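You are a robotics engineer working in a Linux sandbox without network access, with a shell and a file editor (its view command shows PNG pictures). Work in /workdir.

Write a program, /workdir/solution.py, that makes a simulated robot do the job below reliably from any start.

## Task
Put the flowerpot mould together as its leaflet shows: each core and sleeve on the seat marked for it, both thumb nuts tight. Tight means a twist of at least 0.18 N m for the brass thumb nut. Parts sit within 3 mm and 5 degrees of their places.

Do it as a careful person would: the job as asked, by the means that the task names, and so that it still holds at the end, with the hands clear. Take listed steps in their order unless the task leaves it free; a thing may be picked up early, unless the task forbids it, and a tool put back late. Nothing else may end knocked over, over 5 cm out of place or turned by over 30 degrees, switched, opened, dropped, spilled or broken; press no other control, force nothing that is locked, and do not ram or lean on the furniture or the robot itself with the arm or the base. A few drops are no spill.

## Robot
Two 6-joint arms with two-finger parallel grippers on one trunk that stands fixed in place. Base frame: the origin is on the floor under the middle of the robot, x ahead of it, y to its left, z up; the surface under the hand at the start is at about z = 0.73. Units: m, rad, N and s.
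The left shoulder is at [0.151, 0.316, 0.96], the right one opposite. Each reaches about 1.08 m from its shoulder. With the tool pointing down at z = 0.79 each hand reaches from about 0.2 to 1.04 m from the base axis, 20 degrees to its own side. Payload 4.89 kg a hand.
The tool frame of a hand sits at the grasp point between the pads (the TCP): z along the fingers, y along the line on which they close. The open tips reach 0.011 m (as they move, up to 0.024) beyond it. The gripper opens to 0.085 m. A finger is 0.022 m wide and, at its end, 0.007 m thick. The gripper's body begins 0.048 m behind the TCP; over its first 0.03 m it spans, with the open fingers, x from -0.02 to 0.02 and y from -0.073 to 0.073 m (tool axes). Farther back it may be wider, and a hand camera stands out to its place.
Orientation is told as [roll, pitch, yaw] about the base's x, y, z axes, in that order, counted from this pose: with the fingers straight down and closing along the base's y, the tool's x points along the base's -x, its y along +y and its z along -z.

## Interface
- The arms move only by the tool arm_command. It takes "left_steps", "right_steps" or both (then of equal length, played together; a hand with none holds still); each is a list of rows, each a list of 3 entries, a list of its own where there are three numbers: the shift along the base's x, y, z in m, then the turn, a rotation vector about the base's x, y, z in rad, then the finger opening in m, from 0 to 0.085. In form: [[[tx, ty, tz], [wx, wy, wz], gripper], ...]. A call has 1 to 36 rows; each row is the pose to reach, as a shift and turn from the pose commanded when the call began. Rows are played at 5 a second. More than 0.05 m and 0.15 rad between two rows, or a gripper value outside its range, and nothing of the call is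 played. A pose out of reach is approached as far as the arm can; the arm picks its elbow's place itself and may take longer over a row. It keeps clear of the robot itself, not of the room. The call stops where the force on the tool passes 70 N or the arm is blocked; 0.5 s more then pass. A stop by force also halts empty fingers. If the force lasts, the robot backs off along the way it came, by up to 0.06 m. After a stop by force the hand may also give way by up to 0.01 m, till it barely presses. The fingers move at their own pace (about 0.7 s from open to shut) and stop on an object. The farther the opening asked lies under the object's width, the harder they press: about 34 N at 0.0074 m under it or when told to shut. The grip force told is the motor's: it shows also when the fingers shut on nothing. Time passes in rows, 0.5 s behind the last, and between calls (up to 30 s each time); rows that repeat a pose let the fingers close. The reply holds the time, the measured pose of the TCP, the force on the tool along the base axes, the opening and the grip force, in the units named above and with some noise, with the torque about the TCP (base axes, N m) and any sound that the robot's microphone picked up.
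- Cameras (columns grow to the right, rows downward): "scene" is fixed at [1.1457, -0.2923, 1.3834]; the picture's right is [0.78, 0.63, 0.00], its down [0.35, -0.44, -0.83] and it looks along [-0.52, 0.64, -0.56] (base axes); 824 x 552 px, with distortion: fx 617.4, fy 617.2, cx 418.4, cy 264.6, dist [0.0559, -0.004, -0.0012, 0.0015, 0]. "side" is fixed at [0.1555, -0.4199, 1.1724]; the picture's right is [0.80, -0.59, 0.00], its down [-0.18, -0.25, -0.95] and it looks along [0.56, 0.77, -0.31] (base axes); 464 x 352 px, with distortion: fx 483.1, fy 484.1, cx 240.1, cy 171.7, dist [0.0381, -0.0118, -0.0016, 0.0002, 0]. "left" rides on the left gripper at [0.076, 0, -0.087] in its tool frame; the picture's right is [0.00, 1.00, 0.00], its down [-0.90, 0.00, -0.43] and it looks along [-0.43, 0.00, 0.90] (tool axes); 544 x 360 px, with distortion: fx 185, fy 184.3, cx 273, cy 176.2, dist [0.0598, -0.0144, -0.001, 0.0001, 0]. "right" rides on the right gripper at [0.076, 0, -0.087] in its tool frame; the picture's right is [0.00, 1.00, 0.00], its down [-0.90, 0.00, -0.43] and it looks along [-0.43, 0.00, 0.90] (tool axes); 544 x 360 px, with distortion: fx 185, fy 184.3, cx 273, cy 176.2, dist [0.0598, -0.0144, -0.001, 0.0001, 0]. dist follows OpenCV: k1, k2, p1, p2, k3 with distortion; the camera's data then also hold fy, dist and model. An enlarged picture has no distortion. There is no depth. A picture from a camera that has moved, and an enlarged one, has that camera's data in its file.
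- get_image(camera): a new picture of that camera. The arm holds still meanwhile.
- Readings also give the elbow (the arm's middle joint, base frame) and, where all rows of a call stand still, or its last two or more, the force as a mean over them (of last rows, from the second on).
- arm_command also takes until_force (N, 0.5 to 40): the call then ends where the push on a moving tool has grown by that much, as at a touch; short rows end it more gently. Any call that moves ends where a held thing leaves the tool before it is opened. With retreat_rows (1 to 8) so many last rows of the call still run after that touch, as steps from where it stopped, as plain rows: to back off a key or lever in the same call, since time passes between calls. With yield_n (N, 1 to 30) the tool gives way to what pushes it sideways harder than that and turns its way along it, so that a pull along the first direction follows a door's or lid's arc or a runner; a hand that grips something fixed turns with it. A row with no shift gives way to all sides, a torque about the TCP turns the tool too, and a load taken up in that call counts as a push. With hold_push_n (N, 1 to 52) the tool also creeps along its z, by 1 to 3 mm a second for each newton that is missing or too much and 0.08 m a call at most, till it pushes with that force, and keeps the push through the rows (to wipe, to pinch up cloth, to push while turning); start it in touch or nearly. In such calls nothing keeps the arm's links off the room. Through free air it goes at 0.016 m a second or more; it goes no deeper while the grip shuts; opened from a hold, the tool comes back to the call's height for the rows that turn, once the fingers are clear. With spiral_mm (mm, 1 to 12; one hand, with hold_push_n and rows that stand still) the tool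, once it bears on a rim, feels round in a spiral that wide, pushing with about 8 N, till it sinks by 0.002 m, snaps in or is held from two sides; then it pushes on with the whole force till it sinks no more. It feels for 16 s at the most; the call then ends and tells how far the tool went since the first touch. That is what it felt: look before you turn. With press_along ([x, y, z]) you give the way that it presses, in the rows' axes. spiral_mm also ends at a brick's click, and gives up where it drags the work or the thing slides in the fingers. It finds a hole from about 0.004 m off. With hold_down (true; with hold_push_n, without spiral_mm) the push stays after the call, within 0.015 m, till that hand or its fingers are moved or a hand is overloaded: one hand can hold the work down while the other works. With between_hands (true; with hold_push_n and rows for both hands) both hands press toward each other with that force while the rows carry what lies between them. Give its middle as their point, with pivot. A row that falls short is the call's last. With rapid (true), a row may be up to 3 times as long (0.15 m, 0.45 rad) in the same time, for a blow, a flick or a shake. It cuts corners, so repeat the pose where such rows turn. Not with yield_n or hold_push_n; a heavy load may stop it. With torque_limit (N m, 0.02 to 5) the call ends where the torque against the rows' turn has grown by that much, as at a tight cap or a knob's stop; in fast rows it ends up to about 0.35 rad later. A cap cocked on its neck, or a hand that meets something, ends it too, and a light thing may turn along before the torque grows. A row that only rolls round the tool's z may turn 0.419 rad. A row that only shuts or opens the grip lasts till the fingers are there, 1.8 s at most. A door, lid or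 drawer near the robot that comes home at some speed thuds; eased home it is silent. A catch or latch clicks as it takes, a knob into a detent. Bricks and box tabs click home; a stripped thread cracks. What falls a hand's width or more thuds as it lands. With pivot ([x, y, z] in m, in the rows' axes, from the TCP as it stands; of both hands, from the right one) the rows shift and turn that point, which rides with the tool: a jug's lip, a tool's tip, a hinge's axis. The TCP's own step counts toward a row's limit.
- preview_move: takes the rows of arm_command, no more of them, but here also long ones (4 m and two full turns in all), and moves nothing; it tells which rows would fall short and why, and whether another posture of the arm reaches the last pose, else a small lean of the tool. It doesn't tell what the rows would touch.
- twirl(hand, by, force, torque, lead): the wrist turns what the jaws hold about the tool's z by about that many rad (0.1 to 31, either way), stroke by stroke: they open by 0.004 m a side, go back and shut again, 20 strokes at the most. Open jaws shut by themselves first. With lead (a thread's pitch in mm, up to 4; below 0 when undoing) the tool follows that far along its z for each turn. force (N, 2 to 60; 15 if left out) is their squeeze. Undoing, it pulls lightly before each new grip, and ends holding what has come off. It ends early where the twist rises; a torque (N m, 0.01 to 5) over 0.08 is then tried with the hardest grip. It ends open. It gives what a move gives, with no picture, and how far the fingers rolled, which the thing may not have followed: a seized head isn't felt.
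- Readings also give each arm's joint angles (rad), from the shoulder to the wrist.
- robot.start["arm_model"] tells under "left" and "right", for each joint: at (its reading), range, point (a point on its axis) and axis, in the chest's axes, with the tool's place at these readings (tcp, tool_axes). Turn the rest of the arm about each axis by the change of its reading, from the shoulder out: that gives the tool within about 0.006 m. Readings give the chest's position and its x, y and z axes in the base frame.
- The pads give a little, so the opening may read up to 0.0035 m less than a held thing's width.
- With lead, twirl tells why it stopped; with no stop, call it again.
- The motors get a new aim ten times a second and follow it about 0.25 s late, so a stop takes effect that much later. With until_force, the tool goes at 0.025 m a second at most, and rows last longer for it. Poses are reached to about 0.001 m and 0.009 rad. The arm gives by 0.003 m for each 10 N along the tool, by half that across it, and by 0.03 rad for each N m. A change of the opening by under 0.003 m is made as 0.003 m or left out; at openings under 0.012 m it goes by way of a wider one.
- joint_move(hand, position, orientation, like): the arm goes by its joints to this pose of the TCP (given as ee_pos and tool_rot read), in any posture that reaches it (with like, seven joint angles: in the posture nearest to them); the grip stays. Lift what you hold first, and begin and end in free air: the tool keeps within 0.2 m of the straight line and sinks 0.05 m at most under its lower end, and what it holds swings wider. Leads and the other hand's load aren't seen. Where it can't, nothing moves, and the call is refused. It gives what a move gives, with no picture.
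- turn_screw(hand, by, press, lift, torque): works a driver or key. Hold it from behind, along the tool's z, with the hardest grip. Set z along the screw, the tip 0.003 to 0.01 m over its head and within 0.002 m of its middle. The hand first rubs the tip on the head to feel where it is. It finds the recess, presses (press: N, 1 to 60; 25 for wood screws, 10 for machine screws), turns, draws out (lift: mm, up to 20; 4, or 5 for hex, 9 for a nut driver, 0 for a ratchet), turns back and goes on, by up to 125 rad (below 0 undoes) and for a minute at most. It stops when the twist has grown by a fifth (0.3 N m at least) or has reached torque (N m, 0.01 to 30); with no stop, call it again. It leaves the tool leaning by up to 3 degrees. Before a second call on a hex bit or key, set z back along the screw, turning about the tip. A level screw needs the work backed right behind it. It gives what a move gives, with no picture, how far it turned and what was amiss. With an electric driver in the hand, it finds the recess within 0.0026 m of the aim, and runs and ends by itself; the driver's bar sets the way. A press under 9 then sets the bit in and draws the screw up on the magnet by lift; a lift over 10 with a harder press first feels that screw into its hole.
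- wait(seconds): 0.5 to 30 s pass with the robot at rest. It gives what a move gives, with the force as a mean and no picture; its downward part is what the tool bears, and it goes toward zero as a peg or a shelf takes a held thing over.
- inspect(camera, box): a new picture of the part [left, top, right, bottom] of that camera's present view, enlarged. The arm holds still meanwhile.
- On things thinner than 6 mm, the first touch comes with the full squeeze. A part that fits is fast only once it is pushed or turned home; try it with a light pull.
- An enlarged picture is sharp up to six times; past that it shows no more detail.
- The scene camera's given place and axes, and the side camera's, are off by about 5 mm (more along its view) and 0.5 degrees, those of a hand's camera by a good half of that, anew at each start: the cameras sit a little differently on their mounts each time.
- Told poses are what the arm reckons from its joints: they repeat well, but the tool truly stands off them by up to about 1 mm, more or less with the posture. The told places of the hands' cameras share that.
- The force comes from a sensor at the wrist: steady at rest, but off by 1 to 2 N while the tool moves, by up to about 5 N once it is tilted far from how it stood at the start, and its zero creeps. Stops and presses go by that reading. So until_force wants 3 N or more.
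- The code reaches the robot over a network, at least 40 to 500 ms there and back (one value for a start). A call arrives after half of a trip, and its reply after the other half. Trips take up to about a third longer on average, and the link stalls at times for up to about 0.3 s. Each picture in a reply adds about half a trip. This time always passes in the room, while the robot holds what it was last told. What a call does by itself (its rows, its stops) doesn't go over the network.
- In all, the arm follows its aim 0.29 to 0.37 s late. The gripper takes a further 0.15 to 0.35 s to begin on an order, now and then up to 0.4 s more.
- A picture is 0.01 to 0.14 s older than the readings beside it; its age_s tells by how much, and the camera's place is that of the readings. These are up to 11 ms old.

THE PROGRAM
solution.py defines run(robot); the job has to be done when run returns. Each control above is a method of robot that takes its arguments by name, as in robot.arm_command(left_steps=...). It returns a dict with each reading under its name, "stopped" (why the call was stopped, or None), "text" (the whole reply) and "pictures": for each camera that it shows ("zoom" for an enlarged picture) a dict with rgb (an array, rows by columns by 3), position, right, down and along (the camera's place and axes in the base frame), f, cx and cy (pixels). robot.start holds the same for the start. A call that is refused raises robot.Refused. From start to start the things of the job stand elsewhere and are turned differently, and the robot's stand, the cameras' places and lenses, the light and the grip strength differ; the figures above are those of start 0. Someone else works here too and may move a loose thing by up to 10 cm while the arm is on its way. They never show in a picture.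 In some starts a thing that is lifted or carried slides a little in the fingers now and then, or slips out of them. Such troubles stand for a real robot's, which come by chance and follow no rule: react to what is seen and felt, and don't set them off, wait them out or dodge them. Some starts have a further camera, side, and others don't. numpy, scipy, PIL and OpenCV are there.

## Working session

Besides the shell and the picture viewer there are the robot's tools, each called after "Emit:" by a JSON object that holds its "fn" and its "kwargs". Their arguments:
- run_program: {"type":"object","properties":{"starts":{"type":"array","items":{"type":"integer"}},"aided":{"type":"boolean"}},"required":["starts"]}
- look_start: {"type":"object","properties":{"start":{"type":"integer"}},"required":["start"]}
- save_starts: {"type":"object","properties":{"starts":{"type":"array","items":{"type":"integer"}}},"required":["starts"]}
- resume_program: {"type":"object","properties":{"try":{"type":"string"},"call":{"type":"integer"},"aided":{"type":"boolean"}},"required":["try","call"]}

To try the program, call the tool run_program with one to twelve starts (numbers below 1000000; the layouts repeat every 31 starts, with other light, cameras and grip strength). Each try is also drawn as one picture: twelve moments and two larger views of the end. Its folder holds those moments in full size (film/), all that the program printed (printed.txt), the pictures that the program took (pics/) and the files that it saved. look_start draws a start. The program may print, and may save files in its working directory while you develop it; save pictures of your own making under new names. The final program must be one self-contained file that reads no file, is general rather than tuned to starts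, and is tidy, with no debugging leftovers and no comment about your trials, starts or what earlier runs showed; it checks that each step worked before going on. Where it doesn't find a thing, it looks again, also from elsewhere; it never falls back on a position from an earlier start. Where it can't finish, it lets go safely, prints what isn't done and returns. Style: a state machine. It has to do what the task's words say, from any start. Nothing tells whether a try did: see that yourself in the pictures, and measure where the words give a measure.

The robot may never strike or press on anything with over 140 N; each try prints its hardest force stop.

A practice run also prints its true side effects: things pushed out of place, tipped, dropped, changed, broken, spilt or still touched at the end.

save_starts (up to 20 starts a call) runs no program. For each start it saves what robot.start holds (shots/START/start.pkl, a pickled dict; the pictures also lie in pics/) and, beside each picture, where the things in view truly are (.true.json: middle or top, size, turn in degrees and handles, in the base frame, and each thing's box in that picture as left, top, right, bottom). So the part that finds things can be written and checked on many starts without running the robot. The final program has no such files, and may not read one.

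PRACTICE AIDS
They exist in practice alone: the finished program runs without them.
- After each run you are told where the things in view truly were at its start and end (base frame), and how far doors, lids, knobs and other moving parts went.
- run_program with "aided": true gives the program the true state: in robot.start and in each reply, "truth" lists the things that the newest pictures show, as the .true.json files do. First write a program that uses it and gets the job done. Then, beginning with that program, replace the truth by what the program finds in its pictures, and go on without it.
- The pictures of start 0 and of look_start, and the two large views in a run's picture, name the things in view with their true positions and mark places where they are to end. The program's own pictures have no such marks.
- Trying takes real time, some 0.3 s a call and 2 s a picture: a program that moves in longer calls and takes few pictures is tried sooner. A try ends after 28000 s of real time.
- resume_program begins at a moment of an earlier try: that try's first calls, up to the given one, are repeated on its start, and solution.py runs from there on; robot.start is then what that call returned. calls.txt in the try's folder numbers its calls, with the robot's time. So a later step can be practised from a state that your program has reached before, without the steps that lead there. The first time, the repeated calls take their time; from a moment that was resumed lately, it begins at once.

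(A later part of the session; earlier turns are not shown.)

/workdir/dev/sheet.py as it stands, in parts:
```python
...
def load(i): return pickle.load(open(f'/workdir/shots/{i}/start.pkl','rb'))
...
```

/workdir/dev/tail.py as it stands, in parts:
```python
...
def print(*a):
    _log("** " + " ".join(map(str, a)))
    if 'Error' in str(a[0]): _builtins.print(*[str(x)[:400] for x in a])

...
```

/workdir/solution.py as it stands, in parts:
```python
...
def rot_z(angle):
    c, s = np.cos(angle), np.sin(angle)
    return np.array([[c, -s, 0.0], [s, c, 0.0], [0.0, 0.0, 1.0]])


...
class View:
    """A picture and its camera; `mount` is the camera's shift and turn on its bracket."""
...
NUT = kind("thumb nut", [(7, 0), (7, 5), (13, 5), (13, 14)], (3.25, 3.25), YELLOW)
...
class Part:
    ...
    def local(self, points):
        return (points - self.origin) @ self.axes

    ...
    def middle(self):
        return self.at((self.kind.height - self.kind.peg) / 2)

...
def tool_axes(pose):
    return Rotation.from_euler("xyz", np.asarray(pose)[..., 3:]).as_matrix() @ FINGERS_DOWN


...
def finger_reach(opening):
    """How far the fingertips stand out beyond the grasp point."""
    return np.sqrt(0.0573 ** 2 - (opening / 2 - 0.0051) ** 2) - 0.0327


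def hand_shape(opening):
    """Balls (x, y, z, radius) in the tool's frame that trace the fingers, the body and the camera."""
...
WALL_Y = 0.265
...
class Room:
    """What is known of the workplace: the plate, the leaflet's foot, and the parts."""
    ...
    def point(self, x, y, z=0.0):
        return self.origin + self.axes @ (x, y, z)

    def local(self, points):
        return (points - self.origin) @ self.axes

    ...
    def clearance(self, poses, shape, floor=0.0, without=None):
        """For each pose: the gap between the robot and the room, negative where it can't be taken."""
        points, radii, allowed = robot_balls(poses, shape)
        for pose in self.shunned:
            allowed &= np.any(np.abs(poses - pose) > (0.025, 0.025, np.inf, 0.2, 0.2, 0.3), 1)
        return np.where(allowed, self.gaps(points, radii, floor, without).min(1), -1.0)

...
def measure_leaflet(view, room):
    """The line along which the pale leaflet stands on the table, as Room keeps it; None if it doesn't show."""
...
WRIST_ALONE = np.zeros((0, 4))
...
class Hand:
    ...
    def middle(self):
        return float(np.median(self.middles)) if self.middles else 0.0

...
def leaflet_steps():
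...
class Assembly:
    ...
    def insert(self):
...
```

Emit:
{"fn": "run_program", "kwargs": {"starts": [8019,8052,8084,8116,8148,8180,8212,8244,8276,8309,8343,8380], "aided": false}}

```text
start 8019: the program ran to its end; ended at 1175 s after 470 calls; force stops 0; side effects: none; picture: runs/042_start8019/film.png
truly, at the start (base frame, m): small brass core middle [0.633, 0.5, 0.748], turned -90.0 degrees; yellow mould sleeve middle [0.699, 0.574, 0.747], turned -140.0 degrees; white pouring cup middle [0.578, 0.205, 0.745], turned -90.0 degrees; medium brass core middle [0.688, 0.5, 0.749], turned -90.0 degrees; red mould sleeve middle [0.508, 0.334, 0.747], turned -92.0 degrees; white pouring cup middle [0.633, 0.205, 0.745], turned -90.0 degrees; large brass core middle [0.578, 0.5, 0.751], turned -90.0 degrees; blue mould sleeve middle [0.757, 0.143, 0.747], turned 66.0 degrees; white pouring cup middle [0.688, 0.205, 0.745], turned -90.0 degrees; black clamp bar middle [0.724, 0.279, 0.735], turned -171.0 degrees; steel spacer middle [0.422, 0.211, 0.747], turned 2.0 degrees; steel spacer middle [0.688, 0.145, 0.747], turned 28.0 degrees; brass thumb nut middle [0.784, 0.581, 0.737], turned -70.0 degrees; brass thumb nut middle [0.795, 0.477, 0.737], turned 88.0 degrees; green door panel middle [0.585, 0.035, 0.789], turned -90.0 degrees; glazed wall pane middle [0.625, 0.035, 0.789], turned -90.0 degrees
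truly, at the end (base frame, m): small brass core middle [0.598, 0.398, 0.749], turned -89.0 degrees; yellow mould sleeve middle [0.598, 0.398, 0.761], turned -140.0 degrees; white pouring cup middle [0.597, 0.355, 0.791], turned -81.0 degrees; medium brass core middle [0.598, 0.355, 0.75], turned -98.0 degrees; red mould sleeve middle [0.598, 0.355, 0.761], turned -91.0 degrees; white pouring cup middle [0.597, 0.312, 0.791], turned -90.0 degrees; large brass core middle [0.598, 0.312, 0.752], turned -53.0 degrees; blue mould sleeve middle [0.598, 0.313, 0.761], turned 96.0 degrees; white pouring cup middle [0.598, 0.398, 0.791], turned -113.0 degrees; black clamp bar middle [0.598, 0.355, 0.783], turned -90.0 degrees; steel spacer middle [0.598, 0.277, 0.761], turned 3.0 degrees; steel spacer middle [0.598, 0.433, 0.761], turned 68.0 degrees; brass thumb nut middle [0.598, 0.433, 0.795], turned -24.0 degrees; brass thumb nut middle [0.598, 0.277, 0.795], turned 133.0 degrees; green door panel middle [0.585, 0.035, 0.789], turned -90.0 degrees; glazed wall pane middle [0.625, 0.035, 0.789], turned -90.0 degrees
GRASP: the clamp bar is not where it was
CARRY: stopped in row 7 (left hand): the held thing left the tool; the commanded pose is now the measured one

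start 8052: the program ran to its end; ended at 1039 s after 463 calls; force stops 0; side effects: none; picture: runs/042_start8052/film.png
truly, at the start (base frame, m): small brass core middle [0.633, 0.5, 0.748], turned -90.0 degrees; yellow mould sleeve middle [0.444, 0.253, 0.747], turned 136.0 degrees; white pouring cup middle [0.578, 0.205, 0.745], turned -90.0 degrees; medium brass core middle [0.688, 0.5, 0.749], turned -90.0 degrees; red mould sleeve middle [0.505, 0.138, 0.747], turned 161.0 degrees; white pouring cup middle [0.633, 0.205, 0.745], turned -90.0 degrees; large brass core middle [0.578, 0.5, 0.751], turned -90.0 degrees; blue mould sleeve middle [0.51, 0.283, 0.747], turned 128.0 degrees; white pouring cup middle [0.688, 0.205, 0.745], turned -90.0 degrees; black clamp bar middle [0.694, 0.361, 0.735], turned -119.0 degrees; steel spacer middle [0.803, 0.267, 0.747], turned -159.0 degrees; steel spacer middle [0.802, 0.197, 0.747], turned -158.0 degrees; brass thumb nut middle [0.548, 0.447, 0.737], turned 158.0 degrees; brass thumb nut middle [0.532, 0.532, 0.737], turned 146.0 degrees; green door panel middle [0.585, 0.035, 0.789], turned -90.0 degrees; glazed wall pane middle [0.625, 0.035, 0.789], turned -90.0 degrees
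truly, at the end (base frame, m): small brass core middle [0.598, 0.398, 0.749], turned -90.0 degrees; yellow mould sleeve middle [0.598, 0.398, 0.761], turned 143.0 degrees; white pouring cup middle [0.598, 0.399, 0.791], turned -89.0 degrees; medium brass core middle [0.598, 0.355, 0.75], turned -97.0 degrees; red mould sleeve middle [0.598, 0.355, 0.761], turned 162.0 degrees; white pouring cup middle [0.598, 0.356, 0.791], turned -90.0 degrees; large brass core middle [0.598, 0.312, 0.752], turned -54.0 degrees; blue mould sleeve middle [0.599, 0.312, 0.761], turned 126.0 degrees; white pouring cup middle [0.598, 0.313, 0.791], turned -90.0 degrees; black clamp bar middle [0.598, 0.356, 0.783], turned -90.0 degrees; steel spacer middle [0.598, 0.433, 0.761], turned -157.0 degrees; steel spacer middle [0.598, 0.277, 0.761], turned -157.0 degrees; brass thumb nut middle [0.598, 0.277, 0.795], turned -77.0 degrees; brass thumb nut middle [0.598, 0.433, 0.795], turned -172.0 degrees; mould leaflet middle [0.951, 0.316, 0.863], turned -91.0 degrees; grooved white post middle [0.767, 0.074, 0.801], turned -90.0 degrees
CARRY: the yellow sleeve has shifted in the fingers
CARRY: the pouring cup has shifted in the fingers

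start 8084: the program ran to its end; ended at 976 s after 417 calls; force stops 0; side effects: none; picture: runs/042_start8084/film.png
truly, at the start (base frame, m): small brass core middle [0.633, 0.45, 0.748], turned -90.0 degrees; yellow mould sleeve middle [0.504, 0.303, 0.747], turned -38.0 degrees; white pouring cup middle [0.578, 0.155, 0.745], turned -90.0 degrees; medium brass core middle [0.688, 0.45, 0.749], turned -90.0 degrees; red mould sleeve middle [0.733, 0.524, 0.747], turned 109.0 degrees; white pouring cup middle [0.633, 0.155, 0.745], turned -90.0 degrees; large brass core middle [0.578, 0.45, 0.751], turned -90.0 degrees; blue mould sleeve middle [0.497, 0.222, 0.747], turned -154.0 degrees; white pouring cup middle [0.688, 0.155, 0.745], turned -90.0 degrees; black clamp bar middle [0.801, 0.357, 0.735], turned -104.0 degrees; steel spacer middle [0.659, 0.319, 0.747], turned -72.0 degrees; steel spacer middle [0.835, 0.111, 0.747], turned 162.0 degrees; brass thumb nut middle [0.699, 0.083, 0.737], turned 29.0 degrees; brass thumb nut middle [0.601, 0.525, 0.737], turned 91.0 degrees; green door panel middle [0.585, -0.015, 0.789], turned -90.0 degrees; glazed wall pane middle [0.625, -0.015, 0.789], turned -90.0 degrees
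truly, at the end (base frame, m): small brass core middle [0.598, 0.348, 0.749], turned -90.0 degrees; yellow mould sleeve middle [0.598, 0.348, 0.761], turned -44.0 degrees; white pouring cup middle [0.598, 0.262, 0.791], turned -90.0 degrees; medium brass core middle [0.598, 0.305, 0.75], turned -93.0 degrees; red mould sleeve middle [0.598, 0.305, 0.761], turned 109.0 degrees; white pouring cup middle [0.598, 0.348, 0.791], turned -67.0 degrees; large brass core middle [0.598, 0.262, 0.752], turned -59.0 degrees; blue mould sleeve middle [0.598, 0.261, 0.761], turned -156.0 degrees; white pouring cup middle [0.598, 0.305, 0.791], turned -89.0 degrees; black clamp bar middle [0.598, 0.305, 0.783], turned -90.0 degrees; steel spacer middle [0.598, 0.383, 0.761], turned -140.0 degrees; steel spacer middle [0.598, 0.227, 0.761], turned 159.0 degrees; brass thumb nut middle [0.598, 0.227, 0.795], turned 54.0 degrees; brass thumb nut middle [0.598, 0.383, 0.795], turned 132.0 degrees; mould leaflet middle [0.974, 0.257, 0.863], turned -90.0 degrees; grooved white post middle [0.767, 0.024, 0.801], turned -90.0 degrees

start 8116: the program ran to its end; ended at 1031 s after 416 calls; force stops 0; side effects: none; picture: runs/042_start8116/film.png
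truly, at the start (base frame, m): small brass core middle [0.683, 0.55, 0.748], turned -90.0 degrees; yellow mould sleeve middle [0.848, 0.385, 0.747], turned -136.0 degrees; white pouring cup middle [0.628, 0.255, 0.745], turned -90.0 degrees; medium brass core middle [0.738, 0.55, 0.749], turned -90.0 degrees; red mould sleeve middle [0.547, 0.398, 0.747], turned -84.0 degrees; white pouring cup middle [0.683, 0.255, 0.745], turned -90.0 degrees; large brass core middle [0.628, 0.55, 0.751], turned -90.0 degrees; blue mould sleeve middle [0.738, 0.422, 0.747], turned -142.0 degrees; white pouring cup middle [0.738, 0.255, 0.745], turned -90.0 degrees; black clamp bar middle [0.722, 0.2, 0.735], turned 9.0 degrees; steel spacer middle [0.764, 0.357, 0.747], turned -178.0 degrees; steel spacer middle [0.57, 0.303, 0.747], turned -111.0 degrees; brass thumb nut middle [0.538, 0.537, 0.737], turned -151.0 degrees; brass thumb nut middle [0.775, 0.601, 0.737], turned -159.0 degrees; green door panel middle [0.635, 0.085, 0.789], turned -90.0 degrees; glazed wall pane middle [0.675, 0.085, 0.789], turned -90.0 degrees
truly, at the end (base frame, m): small brass core middle [0.648, 0.448, 0.749], turned -90.0 degrees; yellow mould sleeve middle [0.648, 0.448, 0.761], turned -135.0 degrees; white pouring cup middle [0.648, 0.362, 0.791], turned -90.0 degrees; medium brass core middle [0.648, 0.405, 0.75], turned -58.0 degrees; red mould sleeve middle [0.648, 0.405, 0.761], turned -85.0 degrees; white pouring cup middle [0.648, 0.448, 0.791], turned -90.0 degrees; large brass core middle [0.648, 0.362, 0.752], turned -121.0 degrees; blue mould sleeve middle [0.648, 0.362, 0.761], turned -142.0 degrees; white pouring cup middle [0.648, 0.405, 0.791], turned -90.0 degrees;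 black clamp bar middle [0.648, 0.405, 0.783], turned 90.0 degrees; steel spacer middle [0.648, 0.483, 0.761], turned -178.0 degrees; steel spacer middle [0.648, 0.327, 0.761], turned -112.0 degrees; brass thumb nut middle [0.648, 0.483, 0.795], turned -104.0 degrees; brass thumb nut middle [0.648, 0.327, 0.795], turned -122.0 degrees; mould leaflet middle [1.004, 0.408, 0.863], turned -87.0 degrees; grooved white post middle [0.817, 0.124, 0.801], turned -90.0 degrees

start 8148: the program ran to its end; ended at 1085 s after 431 calls; force stops 0; side effects: none; picture: runs/042_start8148/film.png
truly, at the start (base frame, m): small brass core middle [0.583, 0.5, 0.748], turned -90.0 degrees; yellow mould sleeve middle [0.47, 0.507, 0.747], turned -142.0 degrees; white pouring cup middle [0.528, 0.205, 0.745], turned -90.0 degrees; medium brass core middle [0.638, 0.5, 0.749], turned -90.0 degrees; red mould sleeve middle [0.627, 0.292, 0.747], turned -99.0 degrees; white pouring cup middle [0.583, 0.205, 0.745], turned -90.0 degrees; large brass core middle [0.528, 0.5, 0.751], turned -90.0 degrees; blue mould sleeve middle [0.704, 0.201, 0.747], turned 74.0 degrees; white pouring cup middle [0.638, 0.205, 0.745], turned -90.0 degrees; black clamp bar middle [0.38, 0.311, 0.735], turned 54.0 degrees; steel spacer middle [0.688, 0.142, 0.747], turned 169.0 degrees; steel spacer middle [0.679, 0.253, 0.747], turned -82.0 degrees; brass thumb nut middle [0.737, 0.485, 0.737], turned 92.0 degrees; brass thumb nut middle [0.573, 0.569, 0.737], turned -25.0 degrees; green door panel middle [0.535, 0.035, 0.789], turned -90.0 degrees; glazed wall pane middle [0.575, 0.035, 0.789], turned -90.0 degrees
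truly, at the end (base frame, m): small brass core middle [0.548, 0.398, 0.749], turned -90.0 degrees; yellow mould sleeve middle [0.548, 0.398, 0.761], turned -96.0 degrees; white pouring cup middle [0.548, 0.398, 0.791], turned -90.0 degrees; medium brass core middle [0.548, 0.355, 0.75], turned -98.0 degrees; red mould sleeve middle [0.548, 0.355, 0.761], turned -98.0 degrees; white pouring cup middle [0.548, 0.355, 0.791], turned -90.0 degrees; large brass core middle [0.548, 0.312, 0.752], turned -45.0 degrees; blue mould sleeve middle [0.548, 0.312, 0.761], turned 74.0 degrees; white pouring cup middle [0.548, 0.313, 0.791], turned -90.0 degrees; black clamp bar middle [0.548, 0.356, 0.783], turned 90.0 degrees; steel spacer middle [0.548, 0.433, 0.761], turned 176.0 degrees; steel spacer middle [0.548, 0.277, 0.761], turned -82.0 degrees; brass thumb nut middle [0.548, 0.277, 0.795], turned 138.0 degrees; brass thumb nut middle [0.548, 0.433, 0.795], turned 10.0 degrees; mould leaflet middle [0.898, 0.322, 0.863], turned -90.0 degrees; grooved white post middle [0.717, 0.074, 0.801], turned -90.0 degrees
CARRY: stopped in row 7 (left hand): the held thing left the tool; the commanded pose is now the measured one

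start 8180: the program ran to its end; ended at 1140 s after 472 calls; force stops 0; side effects: none; picture: runs/042_start8180/film.png
truly, at the start (base frame, m): small brass core middle [0.633, 0.45, 0.748], turned -90.0 degrees; yellow mould sleeve middle [0.533, 0.379, 0.747], turned -170.0 degrees; white pouring cup middle [0.578, 0.155, 0.745], turned -90.0 degrees; medium brass core middle [0.688, 0.45, 0.749], turned -90.0 degrees; red mould sleeve middle [0.465, 0.337, 0.747], turned 155.0 degrees; white pouring cup middle [0.633, 0.155, 0.745], turned -90.0 degrees; large brass core middle [0.578, 0.45, 0.751], turned -90.0 degrees; blue mould sleeve middle [0.414, 0.164, 0.747], turned 87.0 degrees; white pouring cup middle [0.688, 0.155, 0.745], turned -90.0 degrees; black clamp bar middle [0.751, 0.299, 0.735], turned -92.0 degrees; steel spacer middle [0.677, 0.388, 0.747], turned 86.0 degrees; steel spacer middle [0.59, 0.413, 0.747], turned -24.0 degrees; brass thumb nut middle [0.449, 0.414, 0.737], turned -50.0 degrees; brass thumb nut middle [0.686, 0.523, 0.737], turned 170.0 degrees; green door panel middle [0.585, -0.015, 0.789], turned -90.0 degrees; glazed wall pane middle [0.625, -0.015, 0.789], turned -90.0 degrees
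truly, at the end (base frame, m): small brass core middle [0.598, 0.348, 0.749], turned -90.0 degrees; yellow mould sleeve middle [0.598, 0.349, 0.761], turned 124.0 degrees; white pouring cup middle [0.598, 0.348, 0.791], turned -89.0 degrees; medium brass core middle [0.598, 0.305, 0.75], turned -98.0 degrees; red mould sleeve middle [0.598, 0.305, 0.761], turned 156.0 degrees; white pouring cup middle [0.598, 0.305, 0.791], turned -90.0 degrees; large brass core middle [0.598, 0.262, 0.752], turned -59.0 degrees; blue mould sleeve middle [0.598, 0.262, 0.761], turned 88.0 degrees; white pouring cup middle [0.598, 0.262, 0.791], turned -90.0 degrees; black clamp bar middle [0.599, 0.305, 0.783], turned -90.0 degrees; steel spacer middle [0.598, 0.383, 0.761], turned 86.0 degrees; steel spacer middle [0.598, 0.227, 0.761], turned -24.0 degrees; brass thumb nut middle [0.598, 0.227, 0.795], turned -11.0 degrees; brass thumb nut middle [0.598, 0.383, 0.795], turned -150.0 degrees; mould leaflet middle [0.904, 0.264, 0.863], turned -94.0 degrees; grooved white post middle [0.767, 0.024, 0.801], turned -90.0 degrees
CARRY: the pouring cup has shifted in the fingers
CARRY: the pouring cup has shifted in the fingers

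start 8212: the program ran to its end; ended at 989 s after 424 calls; force stops 0; side effects: none; picture: runs/042_start8212/film.png
truly, at the start (base frame, m): small brass core middle [0.633, 0.45, 0.748], turned -90.0 degrees; yellow mould sleeve middle [0.827, 0.47, 0.747], turned 97.0 degrees; white pouring cup middle [0.578, 0.155, 0.745], turned -90.0 degrees; medium brass core middle [0.688, 0.45, 0.749], turned -90.0 degrees; red mould sleeve middle [0.762, 0.479, 0.747], turned -175.0 degrees; white pouring cup middle [0.633, 0.155, 0.745], turned -90.0 degrees; large brass core middle [0.578, 0.45, 0.751], turned -90.0 degrees; blue mould sleeve middle [0.513, 0.455, 0.747], turned 102.0 degrees; white pouring cup middle [0.688, 0.155, 0.745], turned -90.0 degrees; black clamp bar middle [0.781, 0.307, 0.735], turned 100.0 degrees; steel spacer middle [0.549, 0.384, 0.747], turned -128.0 degrees; steel spacer middle [0.654, 0.205, 0.747], turned 35.0 degrees; brass thumb nut middle [0.441, 0.344, 0.737], turned -38.0 degrees; brass thumb nut middle [0.686, 0.364, 0.737], turned -15.0 degrees; green door panel middle [0.585, -0.015, 0.789], turned -90.0 degrees; glazed wall pane middle [0.625, -0.015, 0.789], turned -90.0 degrees
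truly, at the end (base frame, m): small brass core middle [0.598, 0.348, 0.749], turned -90.0 degrees; yellow mould sleeve middle [0.598, 0.348, 0.761], turned 83.0 degrees; white pouring cup middle [0.598, 0.348, 0.791], turned -90.0 degrees; medium brass core middle [0.598, 0.305, 0.75], turned -99.0 degrees; red mould sleeve middle [0.599, 0.305, 0.761], turned -175.0 degrees; white pouring cup middle [0.598, 0.305, 0.791], turned -90.0 degrees; large brass core middle [0.598, 0.262, 0.752], turned -110.0 degrees; blue mould sleeve middle [0.598, 0.262, 0.761], turned 110.0 degrees; white pouring cup middle [0.598, 0.262, 0.791], turned -90.0 degrees; black clamp bar middle [0.598, 0.305, 0.783], turned 90.0 degrees; steel spacer middle [0.598, 0.227, 0.761], turned -35.0 degrees; steel spacer middle [0.598, 0.383, 0.761], turned 5.0 degrees; brass thumb nut middle [0.598, 0.227, 0.795], turned 2.0 degrees; brass thumb nut middle [0.598, 0.383, 0.795], turned 24.0 degrees; mould leaflet middle [0.969, 0.321, 0.863], turned -88.0 degrees; grooved white post middle [0.767, 0.024, 0.801], turned -90.0 degrees
CARRY: the pouring cup has shifted in the fingers

start 8244: the program ran to its end; ended at 965 s after 378 calls; force stops 0; side effects: none; picture: runs/042_start8244/film.png
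truly, at the start (base frame, m): small brass core middle [0.533, 0.45, 0.748], turned -90.0 degrees; yellow mould sleeve middle [0.72, 0.305, 0.747], turned 177.0 degrees; white pouring cup middle [0.478, 0.155, 0.745], turned -90.0 degrees; medium brass core middle [0.588, 0.45, 0.749], turned -90.0 degrees; red mould sleeve middle [0.58, 0.33, 0.747], turned -178.0 degrees; white pouring cup middle [0.533, 0.155, 0.745], turned -90.0 degrees; large brass core middle [0.478, 0.45, 0.751], turned -90.0 degrees; blue mould sleeve middle [0.388, 0.216, 0.747], turned 15.0 degrees; white pouring cup middle [0.588, 0.155, 0.745], turned -90.0 degrees; black clamp bar middle [0.651, 0.281, 0.735], turned -91.0 degrees; steel spacer middle [0.545, 0.287, 0.747], turned 128.0 degrees; steel spacer middle [0.678, 0.451, 0.747], turned 43.0 degrees; brass thumb nut middle [0.619, 0.094, 0.737], turned -145.0 degrees; brass thumb nut middle [0.399, 0.277, 0.737], turned 118.0 degrees; glazed wall pane middle [0.561, -0.015, 0.789], turned -90.0 degrees; glazed wall pane middle [0.525, -0.015, 0.789], turned -90.0 degrees
truly, at the end (base frame, m): small brass core middle [0.498, 0.348, 0.749], turned -83.0 degrees; yellow mould sleeve middle [0.497, 0.348, 0.761], turned 174.0 degrees; white pouring cup middle [0.498, 0.305, 0.791], turned -90.0 degrees; medium brass core middle [0.498, 0.305, 0.75], turned -105.0 degrees; red mould sleeve middle [0.498, 0.305, 0.761], turned -179.0 degrees; white pouring cup middle [0.498, 0.262, 0.791], turned -90.0 degrees; large brass core middle [0.498, 0.262, 0.752], turned -59.0 degrees; blue mould sleeve middle [0.498, 0.262, 0.761], turned 16.0 degrees; white pouring cup middle [0.498, 0.348, 0.791], turned -90.0 degrees; black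 clamp bar middle [0.498, 0.305, 0.783], turned -90.0 degrees; steel spacer middle [0.498, 0.227, 0.761], turned -159.0 degrees; steel spacer middle [0.498, 0.383, 0.761], turned 43.0 degrees; brass thumb nut middle [0.498, 0.227, 0.795], turned -127.0 degrees; brass thumb nut middle [0.498, 0.383, 0.795], turned 165.0 degrees; green door panel middle [0.485, -0.015, 0.789], turned -90.0 degrees; glazed wall pane middle [0.525, -0.015, 0.789], turned -90.0 degrees

start 8276: the program ran to its end; ended at 1097 s after 403 calls; force stops 0; side effects: none; picture: runs/042_start8276/film.png
truly, at the start (base frame, m): small brass core middle [0.683, 0.45, 0.748], turned -90.0 degrees; yellow mould sleeve middle [0.693, 0.513, 0.747], turned -10.0 degrees; white pouring cup middle [0.628, 0.155, 0.745], turned -90.0 degrees; medium brass core middle [0.738, 0.45, 0.749], turned -90.0 degrees; red mould sleeve middle [0.46, 0.428, 0.747], turned 23.0 degrees; white pouring cup middle [0.683, 0.155, 0.745], turned -90.0 degrees; large brass core middle [0.628, 0.45, 0.751], turned -90.0 degrees; blue mould sleeve middle [0.551, 0.252, 0.747], turned 52.0 degrees; white pouring cup middle [0.738, 0.155, 0.745], turned -90.0 degrees; black clamp bar middle [0.797, 0.395, 0.735], turned -93.0 degrees; steel spacer middle [0.884, 0.168, 0.747], turned -173.0 degrees; steel spacer middle [0.742, 0.244, 0.747], turned 45.0 degrees; brass thumb nut middle [0.867, 0.339, 0.737], turned -4.0 degrees; brass thumb nut middle [0.473, 0.349, 0.737], turned 149.0 degrees; green door panel middle [0.635, -0.015, 0.789], turned -90.0 degrees; glazed wall pane middle [0.675, -0.015, 0.789], turned -90.0 degrees
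truly, at the end (base frame, m): small brass core middle [0.648, 0.348, 0.749], turned -89.0 degrees; yellow mould sleeve middle [0.648, 0.348, 0.761], turned -11.0 degrees; white pouring cup middle [0.648, 0.348, 0.791], turned -90.0 degrees; medium brass core middle [0.648, 0.305, 0.75], turned -98.0 degrees; red mould sleeve middle [0.649, 0.305, 0.761], turned 23.0 degrees; white pouring cup middle [0.648, 0.305, 0.791], turned -90.0 degrees; large brass core middle [0.648, 0.262, 0.752], turned -60.0 degrees; blue mould sleeve middle [0.648, 0.262, 0.761], turned 52.0 degrees; white pouring cup middle [0.648, 0.262, 0.791], turned -90.0 degrees; black clamp bar middle [0.648, 0.305, 0.783], turned -90.0 degrees; steel spacer middle [0.648, 0.383, 0.761], turned -173.0 degrees; steel spacer middle [0.648, 0.227, 0.761], turned 44.0 degrees; brass thumb nut middle [0.648, 0.227, 0.795], turned 34.0 degrees; brass thumb nut middle [0.648, 0.383, 0.795], turned -168.0 degrees; mould leaflet middle [1.02, 0.319, 0.863], turned -86.0 degrees; grooved white post middle [0.817, 0.024, 0.801], turned -90.0 degrees

start 8309: the program ran to its end; ended at 1178 s after 451 calls; force stops 0; side effects: none; picture: runs/042_start8309/film.png
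truly, at the start (base frame, m): small brass core middle [0.533, 0.55, 0.748], turned -90.0 degrees; yellow mould sleeve middle [0.634, 0.275, 0.747], turned -150.0 degrees; white pouring cup middle [0.478, 0.255, 0.745], turned -90.0 degrees; medium brass core middle [0.588, 0.55, 0.749], turned -90.0 degrees; red mould sleeve middle [0.714, 0.372, 0.747], turned 94.0 degrees; white pouring cup middle [0.533, 0.255, 0.745], turned -90.0 degrees; large brass core middle [0.478, 0.55, 0.751], turned -90.0 degrees; blue mould sleeve middle [0.331, 0.222, 0.747], turned 54.0 degrees; white pouring cup middle [0.588, 0.255, 0.745], turned -90.0 degrees; black clamp bar middle [0.645, 0.409, 0.735], turned -102.0 degrees; steel spacer middle [0.689, 0.599, 0.747], turned 131.0 degrees; steel spacer middle [0.562, 0.451, 0.747], turned -46.0 degrees; brass thumb nut middle [0.372, 0.428, 0.737], turned 132.0 degrees; brass thumb nut middle [0.554, 0.619, 0.737], turned 123.0 degrees; glazed wall pane middle [0.561, 0.085, 0.789], turned -90.0 degrees; glazed wall pane middle [0.525, 0.085, 0.789], turned -90.0 degrees
truly, at the end (base frame, m): small brass core middle [0.498, 0.448, 0.749], turned -82.0 degrees; yellow mould sleeve middle [0.498, 0.448, 0.761], turned -105.0 degrees; white pouring cup middle [0.498, 0.448, 0.791], turned -90.0 degrees; medium brass core middle [0.498, 0.405, 0.75], turned -57.0 degrees; red mould sleeve middle [0.498, 0.405, 0.761], turned 90.0 degrees; white pouring cup middle [0.498, 0.405, 0.791], turned -90.0 degrees; large brass core middle [0.498, 0.362, 0.752], turned -42.0 degrees; blue mould sleeve middle [0.498, 0.362, 0.761], turned 55.0 degrees; white pouring cup middle [0.498, 0.363, 0.791], turned -90.0 degrees; black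 clamp bar middle [0.498, 0.406, 0.783], turned -90.0 degrees; steel spacer middle [0.498, 0.483, 0.761], turned 130.0 degrees; steel spacer middle [0.498, 0.327, 0.761], turned 21.0 degrees; brass thumb nut middle [0.498, 0.327, 0.795], turned 178.0 degrees; brass thumb nut middle [0.498, 0.483, 0.795], turned 160.0 degrees; mould leaflet middle [0.865, 0.43, 0.863], turned -85.0 degrees; grooved white post middle [0.667, 0.124, 0.801], turned -90.0 degrees
CARRY: the red sleeve has shifted in the fingers

start 8343: the program ran to its end; ended at 1156 s after 454 calls; force stops 0; side effects: none; picture: runs/042_start8343/film.png
truly, at the start (base frame, m): small brass core middle [0.683, 0.5, 0.748], turned -90.0 degrees; yellow mould sleeve middle [0.873, 0.264, 0.747], turned -65.0 degrees; white pouring cup middle [0.628, 0.205, 0.745], turned -90.0 degrees; medium brass core middle [0.738, 0.5, 0.749], turned -90.0 degrees; red mould sleeve middle [0.758, 0.139, 0.747], turned -77.0 degrees; white pouring cup middle [0.683, 0.205, 0.745], turned -90.0 degrees; large brass core middle [0.628, 0.5, 0.751], turned -90.0 degrees; blue mould sleeve middle [0.521, 0.362, 0.747], turned -10.0 degrees; white pouring cup middle [0.738, 0.205, 0.745], turned -90.0 degrees; black clamp bar middle [0.798, 0.329, 0.735], turned -84.0 degrees; steel spacer middle [0.603, 0.442, 0.747], turned 45.0 degrees; steel spacer middle [0.883, 0.325, 0.747], turned -15.0 degrees; brass thumb nut middle [0.741, 0.381, 0.737], turned -86.0 degrees; brass thumb nut middle [0.734, 0.44, 0.737], turned -83.0 degrees; green door panel middle [0.635, 0.035, 0.789], turned -90.0 degrees; glazed wall pane middle [0.675, 0.035, 0.789], turned -90.0 degrees
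truly, at the end (base frame, m): small brass core middle [0.648, 0.398, 0.749], turned -90.0 degrees; yellow mould sleeve middle [0.648, 0.398, 0.761], turned -64.0 degrees; white pouring cup middle [0.648, 0.312, 0.791], turned -90.0 degrees; medium brass core middle [0.648, 0.355, 0.75], turned -90.0 degrees; red mould sleeve middle [0.648, 0.355, 0.761], turned -99.0 degrees; white pouring cup middle [0.648, 0.398, 0.791], turned -22.0 degrees; large brass core middle [0.648, 0.312, 0.752], turned -60.0 degrees; blue mould sleeve middle [0.648, 0.312, 0.761], turned -13.0 degrees; white pouring cup middle [0.647, 0.355, 0.791], turned -90.0 degrees; black clamp bar middle [0.648, 0.355, 0.783], turned -90.0 degrees; steel spacer middle [0.648, 0.277, 0.761], turned 157.0 degrees; steel spacer middle [0.648, 0.433, 0.761], turned -22.0 degrees; brass thumb nut middle [0.648, 0.277, 0.795], turned -66.0 degrees; brass thumb nut middle [0.648, 0.433, 0.795], turned -39.0 degrees; mould leaflet middle [1.014, 0.369, 0.863], turned -92.0 degrees; grooved white post middle [0.817, 0.074, 0.801], turned -90.0 degrees
GRASP: the blue sleeve is not where it was
CARRY: stopped in row 8 (left hand): the held thing left the tool; the commanded pose is now the measured one

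start 8380: the program ran to its end; ended at 1024 s after 366 calls; force stops 0; side effects: none; picture: runs/042_start8380/film.png
truly, at the start (base frame, m): small brass core middle [0.683, 0.45, 0.748], turned -90.0 degrees; yellow mould sleeve middle [0.779, 0.082, 0.747], turned -106.0 degrees; white pouring cup middle [0.628, 0.155, 0.745], turned -90.0 degrees; medium brass core middle [0.738, 0.45, 0.749], turned -90.0 degrees; red mould sleeve middle [0.801, 0.42, 0.747], turned -163.0 degrees; white pouring cup middle [0.683, 0.155, 0.745], turned -90.0 degrees; large brass core middle [0.628, 0.45, 0.751], turned -90.0 degrees; blue mould sleeve middle [0.472, 0.125, 0.747], turned 173.0 degrees; white pouring cup middle [0.738, 0.155, 0.745], turned -90.0 degrees; black clamp bar middle [0.806, 0.273, 0.735], turned 93.0 degrees; steel spacer middle [0.721, 0.315, 0.747], turned -3.0 degrees; steel spacer middle [0.553, 0.22, 0.747], turned 32.0 degrees; brass thumb nut middle [0.801, 0.476, 0.737], turned -18.0 degrees; brass thumb nut middle [0.845, 0.541, 0.737], turned -90.0 degrees; green door panel middle [0.635, -0.015, 0.789], turned -90.0 degrees; glazed wall pane middle [0.675, -0.015, 0.789], turned -90.0 degrees
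truly, at the end (base frame, m): small brass core middle [0.648, 0.348, 0.749], turned -90.0 degrees; yellow mould sleeve middle [0.648, 0.348, 0.761], turned -114.0 degrees; white pouring cup middle [0.628, 0.155, 0.745], turned -90.0 degrees; medium brass core middle [0.648, 0.305, 0.75], turned -97.0 degrees; red mould sleeve middle [0.648, 0.305, 0.761], turned -163.0 degrees; white pouring cup middle [0.683, 0.155, 0.745], turned -90.0 degrees; large brass core middle [0.648, 0.262, 0.752], turned -60.0 degrees; blue mould sleeve middle [0.648, 0.262, 0.761], turned 173.0 degrees; white pouring cup middle [0.738, 0.155, 0.745], turned -90.0 degrees; black clamp bar middle [0.648, 0.305, 0.783], turned 90.0 degrees; steel spacer middle [0.648, 0.383, 0.761], turned -4.0 degrees; steel spacer middle [0.648, 0.227, 0.761], turned 20.0 degrees; brass thumb nut middle [0.648, 0.383, 0.795], turned 27.0 degrees; brass thumb nut middle [0.937, 0.513, 0.737], turned -90.0 degrees; mould leaflet middle [0.997, 0.274, 0.863], turned -85.0 degrees
GRASP: the thumb nut is not where it was
NUDGE: no room to push the thumb nut
NUDGE: no room to push the thumb nut
NUDGE: no room to push the thumb nut
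NUDGE: no room to push the thumb nut
NUDGE: no room to push the thumb nut
NUDGE: no room to push the thumb nut
NUDGE: no room to push the thumb nut
NUDGE: no room to push the thumb nut
NUDGE: no room to push the thumb nut
NUDGE: no room to push the thumb nut
NUDGE: no room to push the thumb nut
NUDGE: no room to push the thumb nut
not done: thumb nut on the right stud
not done: pouring cup on the small sleeve's hole
not done: pouring cup on the medium sleeve's hole
not done: pouring cup on the large sleeve's hole
```

```bash
cd /workdir && ls runs/042_start8380/pics | grep png | tail -n 62 | tr '\n' ' '; grep -n twirl runs/042_start8380/calls.txt; tail -n 2 runs/042_start8380/calls.txt; cat dev/mont.py
```

```text
128_zoom.png 131_zoom.png 133_zoom.png 137_zoom.png 143_zoom.png 153_zoom.png 155_zoom.png 157_zoom.png 161_zoom.png 171_zoom.png 180_zoom.png 182_zoom.png 185_zoom.png 188_zoom.png 198_zoom.png 206_zoom.png 208_zoom.png 210_zoom.png 213_zoom.png 222_zoom.png 231_zoom.png 233_zoom.png 235_zoom.png 238_zoom.png 247_zoom.png 253_zoom.png 255_zoom.png 256_zoom.png 257_zoom.png 258_zoom.png 259_zoom.png 261_zoom.png 263_zoom.png 267_zoom.png 276_zoom.png 286_zoom.png 288_zoom.png 290_zoom.png 292_zoom.png 297_zoom.png 298_zoom.png 300_zoom.png 302_zoom.png 304_zoom.png 307_zoom.png 316_zoom.png 318_zoom.png 321_zoom.png 331_zoom.png 365_zoom.png 367_zoom.png 371_zoom.png 376_zoom.png 380_zoom.png 384_zoom.png 388_zoom.png 393_zoom.png 397_zoom.png 401_zoom.png 405_zoom.png 410_zoom.png 414_zoom.png 290:290 617.4 s twirl
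296:296 689.8 s twirl
302:302 764.3 s twirl
308:308 837.3 s twirl
314:314 858.4 s twirl
365 1021.9 s arm_command
366 1023.8 s arm_command
import sys,cv2,numpy as np
out=sys.argv[1]; cols=int(sys.argv[2]); w=int(sys.argv[3])
ims=[cv2.imread(f) for f in sys.argv[4:]]
h=int(w*ims[0].shape[0]/ims[0].shape[1])
res=[]
for f,i in zip(sys.argv[4:],ims):
    i=cv2.resize(i,(w,h),interpolation=cv2.INTER_AREA if i.shape[1]>w else cv2.INTER_CUBIC)
    cv2.putText(i,f.split('/')[-1][:-4],(4,14),0,0.45,(255,0,255),1); res.append(i)
while len(res)%cols: res.append(np.zeros_like(res[0]))
cv2.imwrite(out,np.vstack([np.hstack(res[j:j+cols]) for j in range(0,len(res),cols)]))
```

View /workdir/runs/042_start8380/film.png

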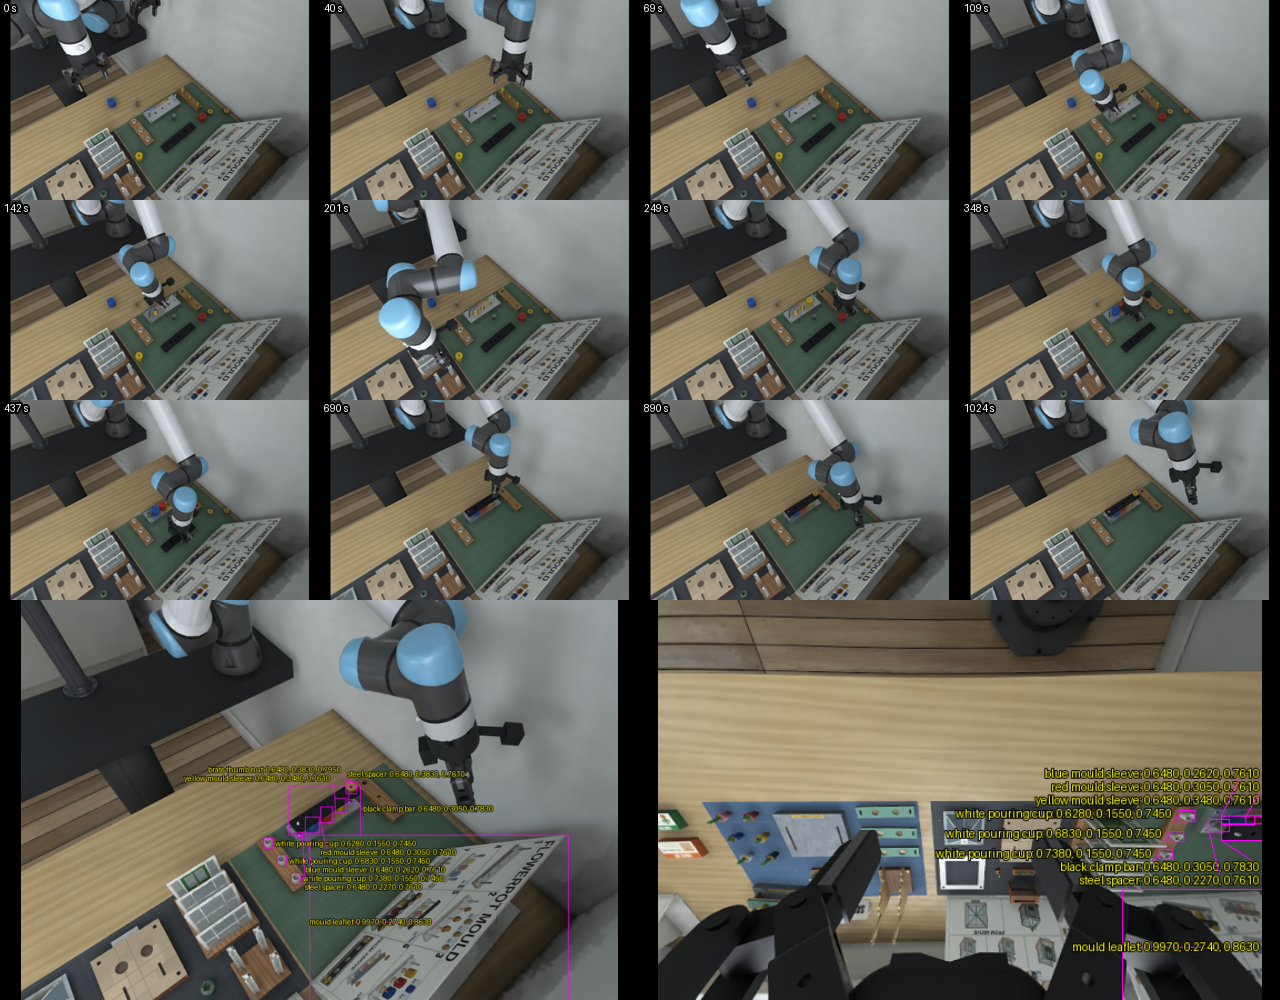

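```bash
cd /workdir && P=runs/042_start8380/pics; python3 dev/mont.py dev/m.png 2 544 $P/316_zoom.png $P/321_zoom.png $P/331_zoom.png $P/365_zoom.png $P/367_zoom.png $P/414_zoom.png; sed -n 314,345p runs/042_start8380/calls.txt | tr '\n' ';'; ls $P | head -30 | tr '\n' ' '
```

```text
314 858.4 s twirl;315 860.0 s arm_command;316 862.0 s arm_command;317 862.5 s inspect;318 866.9 s arm_command;319 867.4 s inspect;320 876.6 s arm_command;321 878.5 s arm_command;322 880.4 s arm_command;323 880.9 s inspect;324 889.8 s arm_command;325 891.7 s arm_command;326 893.6 s arm_command;327 894.2 s inspect;328 904.1 s arm_command;329 906.0 s arm_command;330 908.0 s arm_command;331 908.4 s inspect;332 918.1 s arm_command;333 920.2 s arm_command;334 922.2 s arm_command;335 922.6 s inspect;336 929.7 s arm_command;337 931.8 s arm_command;338 933.8 s arm_command;339 934.2 s inspect;340 943.2 s arm_command;341 945.3 s arm_command;342 947.3 s arm_command;343 947.7 s inspect;344 955.2 s arm_command;345 957.0 s arm_command;000_left.json 000_left.png 000_right.json 000_right.png 000_scene.json 000_scene.png 000_side.json 000_side.png 005_zoom.json 005_zoom.png 007_zoom.json 007_zoom.png 010_zoom.json 010_zoom.png 012_zoom.json 012_zoom.png 015_zoom.json 015_zoom.png 018_zoom.json 018_zoom.png 020_zoom.json 020_zoom.png 023_zoom.json 023_zoom.png 026_zoom.json 026_zoom.png 030_zoom.json 030_zoom.png 031_zoom.json 031_zoom.png 
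```

View /workdir/dev/m.png

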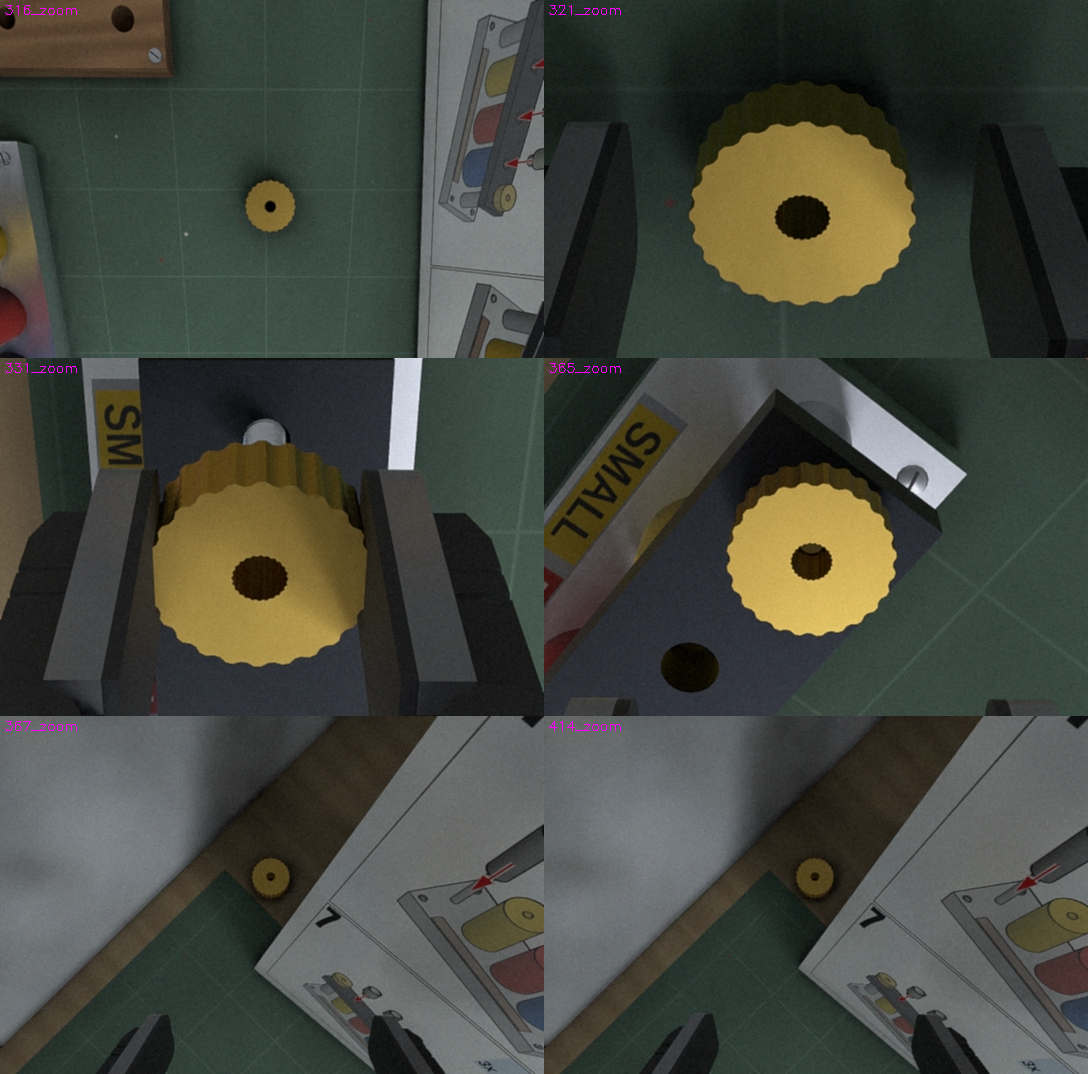

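```bash
cd /workdir && cat > dev/v1.py <<'E'
import sys, json, numpy as np, cv2
sys.path.insert(0, '/workdir')
import solution as S
from solution import *
np.set_printoptions(suppress=True, precision=3, linewidth=200)
def pic(run, name):
    d = json.load(open(f'/workdir/runs/{run}/pics/{name}.json')); d['rgb'] = cv2.imread(f'/workdir/runs/{run}/pics/{name}.png')[:, :, ::-1]
    return d
def make_room(px, py, leaflet, upto=10):
    room = Room(np.array([px, py, 0.744, 0.0])); room.leaflet = leaflet
    steps = leaflet_steps()
    room.parts = [Part(s.kind, room.point(*s.seat), rot_z(np.pi / 2), 1.0) for s in steps[:upto]]
    return room, steps
if __name__ == '__main__':
    room, steps = make_room(0.648, 0.305, (0.22, 0, WALL_Y))
    print(measure_leaflet(View(pic('042_start8380', '026_zoom')), room))
    room.leaflet = measure_leaflet(View(pic('042_start8380', '026_zoom')), room)
    v = View(pic('042_start8380', '367_zoom'))
    # the leaflet's corner and the wall's foot, from the picture
    def ground(u, w):
        ray = v.axes.T @ np.array([(u - v.middle[0]) / v.focal[0], (w - v.middle[1]) / v.focal[1], 1])
        return room.local(v.position + ray * (0.73 - v.position[2]) / ray[2])
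    print(v.rgb.shape, ground(255, 252), ground(270, 162), ground(0, 330), ground(350, 0))
    nut = Part(NUT, np.array([0.937, 0.513, 0.73]), support=1.0); room.parts.append(nut)
    seated = Part(NUT, room.point(*steps[10].seat), rot_z(np.pi / 2), 1.0)
    now = np.array([0.8, 0.4, 0.95, 0, 0, 0])
    # best gap over all hand attitudes with the fingertips at the nut
    rows = []
    for lean in np.arange(-0.8, 1.25, 0.08):
        for roll in np.arange(-0.8, 0.81, 0.1):
            yaws = np.arange(-36, 36) * np.pi / 36
            poses = np.array([(0, 0, 0, roll, lean, y) for y in yaws], float)
            poses[:, :3] = nut.origin + (0, 0, 0.009) - finger_reach(0.034) * tool_axes(poses)[..., 2] * 0.8
            g = room.clearance(poses, hand_shape(0.035), 0.73, nut); w = room.clearance(poses, WRIST_ALONE)
            k = np.argmax(g); rows.append((g[k] * 1000, w[k] * 1000, roll, lean, yaws[k]))
    rows = np.array(sorted(rows, reverse=True)); print(rows[:12]); print(rows[np.abs(rows[:, 2]) < 0.01][:6])
E
python3 dev/v1.py
```

```text
(np.float64(0.25200000000000006), np.float64(-0.0799999999999998), np.float64(0.17800000000000005))
(358, 544, 3) [ 0.234  0.168 -0.014] [ 0.291  0.21  -0.014] [ 0.051  0.264 -0.014] [ 0.426  0.256 -0.014]
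[[ -8.207  -0.16    0.8     0.24   -1.047]
 [ -8.207  -0.16   -0.8    -0.24    2.094]
 [ -9.807  -4.713   0.7     0.24   -1.047]
 [ -9.807  -4.713  -0.7    -0.24    2.094]
 [-10.475 -10.475   0.6     0.24   -1.047]
 [-10.549  -6.946  -0.7    -0.16    2.182]
 [-10.549  -6.946   0.7     0.16   -0.96 ]
 [-10.78    0.016  -0.8    -0.16    2.182]
 [-10.78    0.016   0.8     0.16   -0.96 ]
 [-11.659 -11.659   0.5     0.24   -0.96 ]
 [-11.749 -10.341  -0.8    -0.08    2.182]
 [-11.749 -10.341   0.8     0.08   -0.96 ]]
[[-30.193 -20.752  -0.     -0.8     0.611]
 [-30.326 -27.691  -0.     -0.72    0.611]
 [-30.973 -25.296  -0.     -0.4     1.658]
 [-30.973 -25.296  -0.      0.4    -1.484]
 [-32.626 -25.932  -0.     -0.64    0.698]
 [-32.626 -25.932  -0.      0.64   -2.443]]
```

```bash
cd /workdir && cat dev/t9.py | head -70; nproc; python3 -c "
import pickle; s=pickle.load(open('dev/setups.pkl','rb')); print(type(s), len(s)); x=s[0] if isinstance(s,list) else list(s.values())[0]; print(str(x)[:600])"
```

```text
from t6 import *
def cases(seed,count):
  rng=np.random.default_rng(seed)
  for n in range(count):
    i=rng.integers(31); room=layout(i); loose=list(room.parts); k=rng.choice([0,1,2,3,4,5,6,7,9,10,11,12,13])
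    for s,seat in STEPS[:k]:
        p=next(p for p in loose if p.kind is s); loose.remove(p); p.origin=room.point(*seat); p.axes=rot_z(np.pi/2)
    part_block.cache_clear(); s,seat=STEPS[k]; p=next(p for p in loose if p.kind is s); room.parts.remove(p)
    tilt=rng.choice([s.lying_tilt,np.pi],p=[0.7,0.3]) if s is not SPACER else np.pi/2
    if s in CORES: tilt=s.lying_tilt
    while True:
        xy=p.origin+rng.uniform()*(room.point(*seat)-p.origin)+rng.normal(0,0.04,3)
        q=centred(s,xy,attitude(tilt,rng.uniform(-3.14,3.14))); top=room.place(room.support(q.middle))[-1]
        q.origin[2]+=top-lowest(q)
        if room.gaps(np.vstack([part_points(q),(part_points(q)+part_points(q)[::-1])/2,(part_points(q)+np.roll(part_points(q),12,0))/2]),floor=top).min()>0 and room.local(q.middle)[0]>-0.29: break
    room.parts.append(q); part_block.cache_clear()
    yield n,i,room,q,room.point(*seat)
if __name__=='__main__':
  only=list(map(int,sys.argv[3:]))
  for n,i,room,q,seat in cases(int(sys.argv[1]),int(sys.argv[2])):
    if only and n not in only: continue
    t0=time.time(); where=(room.local(q.middle)*1000).round().astype(int)
    out,ok,_=handle(room,q,seat,np.array([0.6,0.3,0.9,0,0,0]),True)
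    print('ok ' if ok else 'BAD',sys.argv[1],n,'L',i,q.kind.name[:8],round(np.degrees(q.tilt)),round(np.degrees(q.yaw)),where,'|',' , '.join(o.split(' n')[0] for o in out),round(time.time()-t0),flush=True)
2
<class 'dict'> 42
{'fs': ['/workdir/runs/011_start0/pics/004_zoom.json', '/workdir/runs/011_start0/pics/006_zoom.json', '/workdir/runs/011_start0/pics/009_zoom.json', '/workdir/runs/011_start0/pics/011_zoom.json', '/workdir/runs/011_start0/pics/014_zoom.json', '/workdir/runs/011_start0/pics/016_zoom.json', '/workdir/runs/011_start0/pics/019_zoom.json', '/workdir/runs/011_start0/pics/021_zoom.json', '/workdir/runs/011_start0/pics/024_zoom.json', '/workdir/runs/011_start0/pics/029_zoom.json', '/workdir/runs/011_start0/pics/030_zoom.json', '/workdir/runs/011_start0/pics/031_zoom.json', '/workdir/runs/011_start0/pi
```

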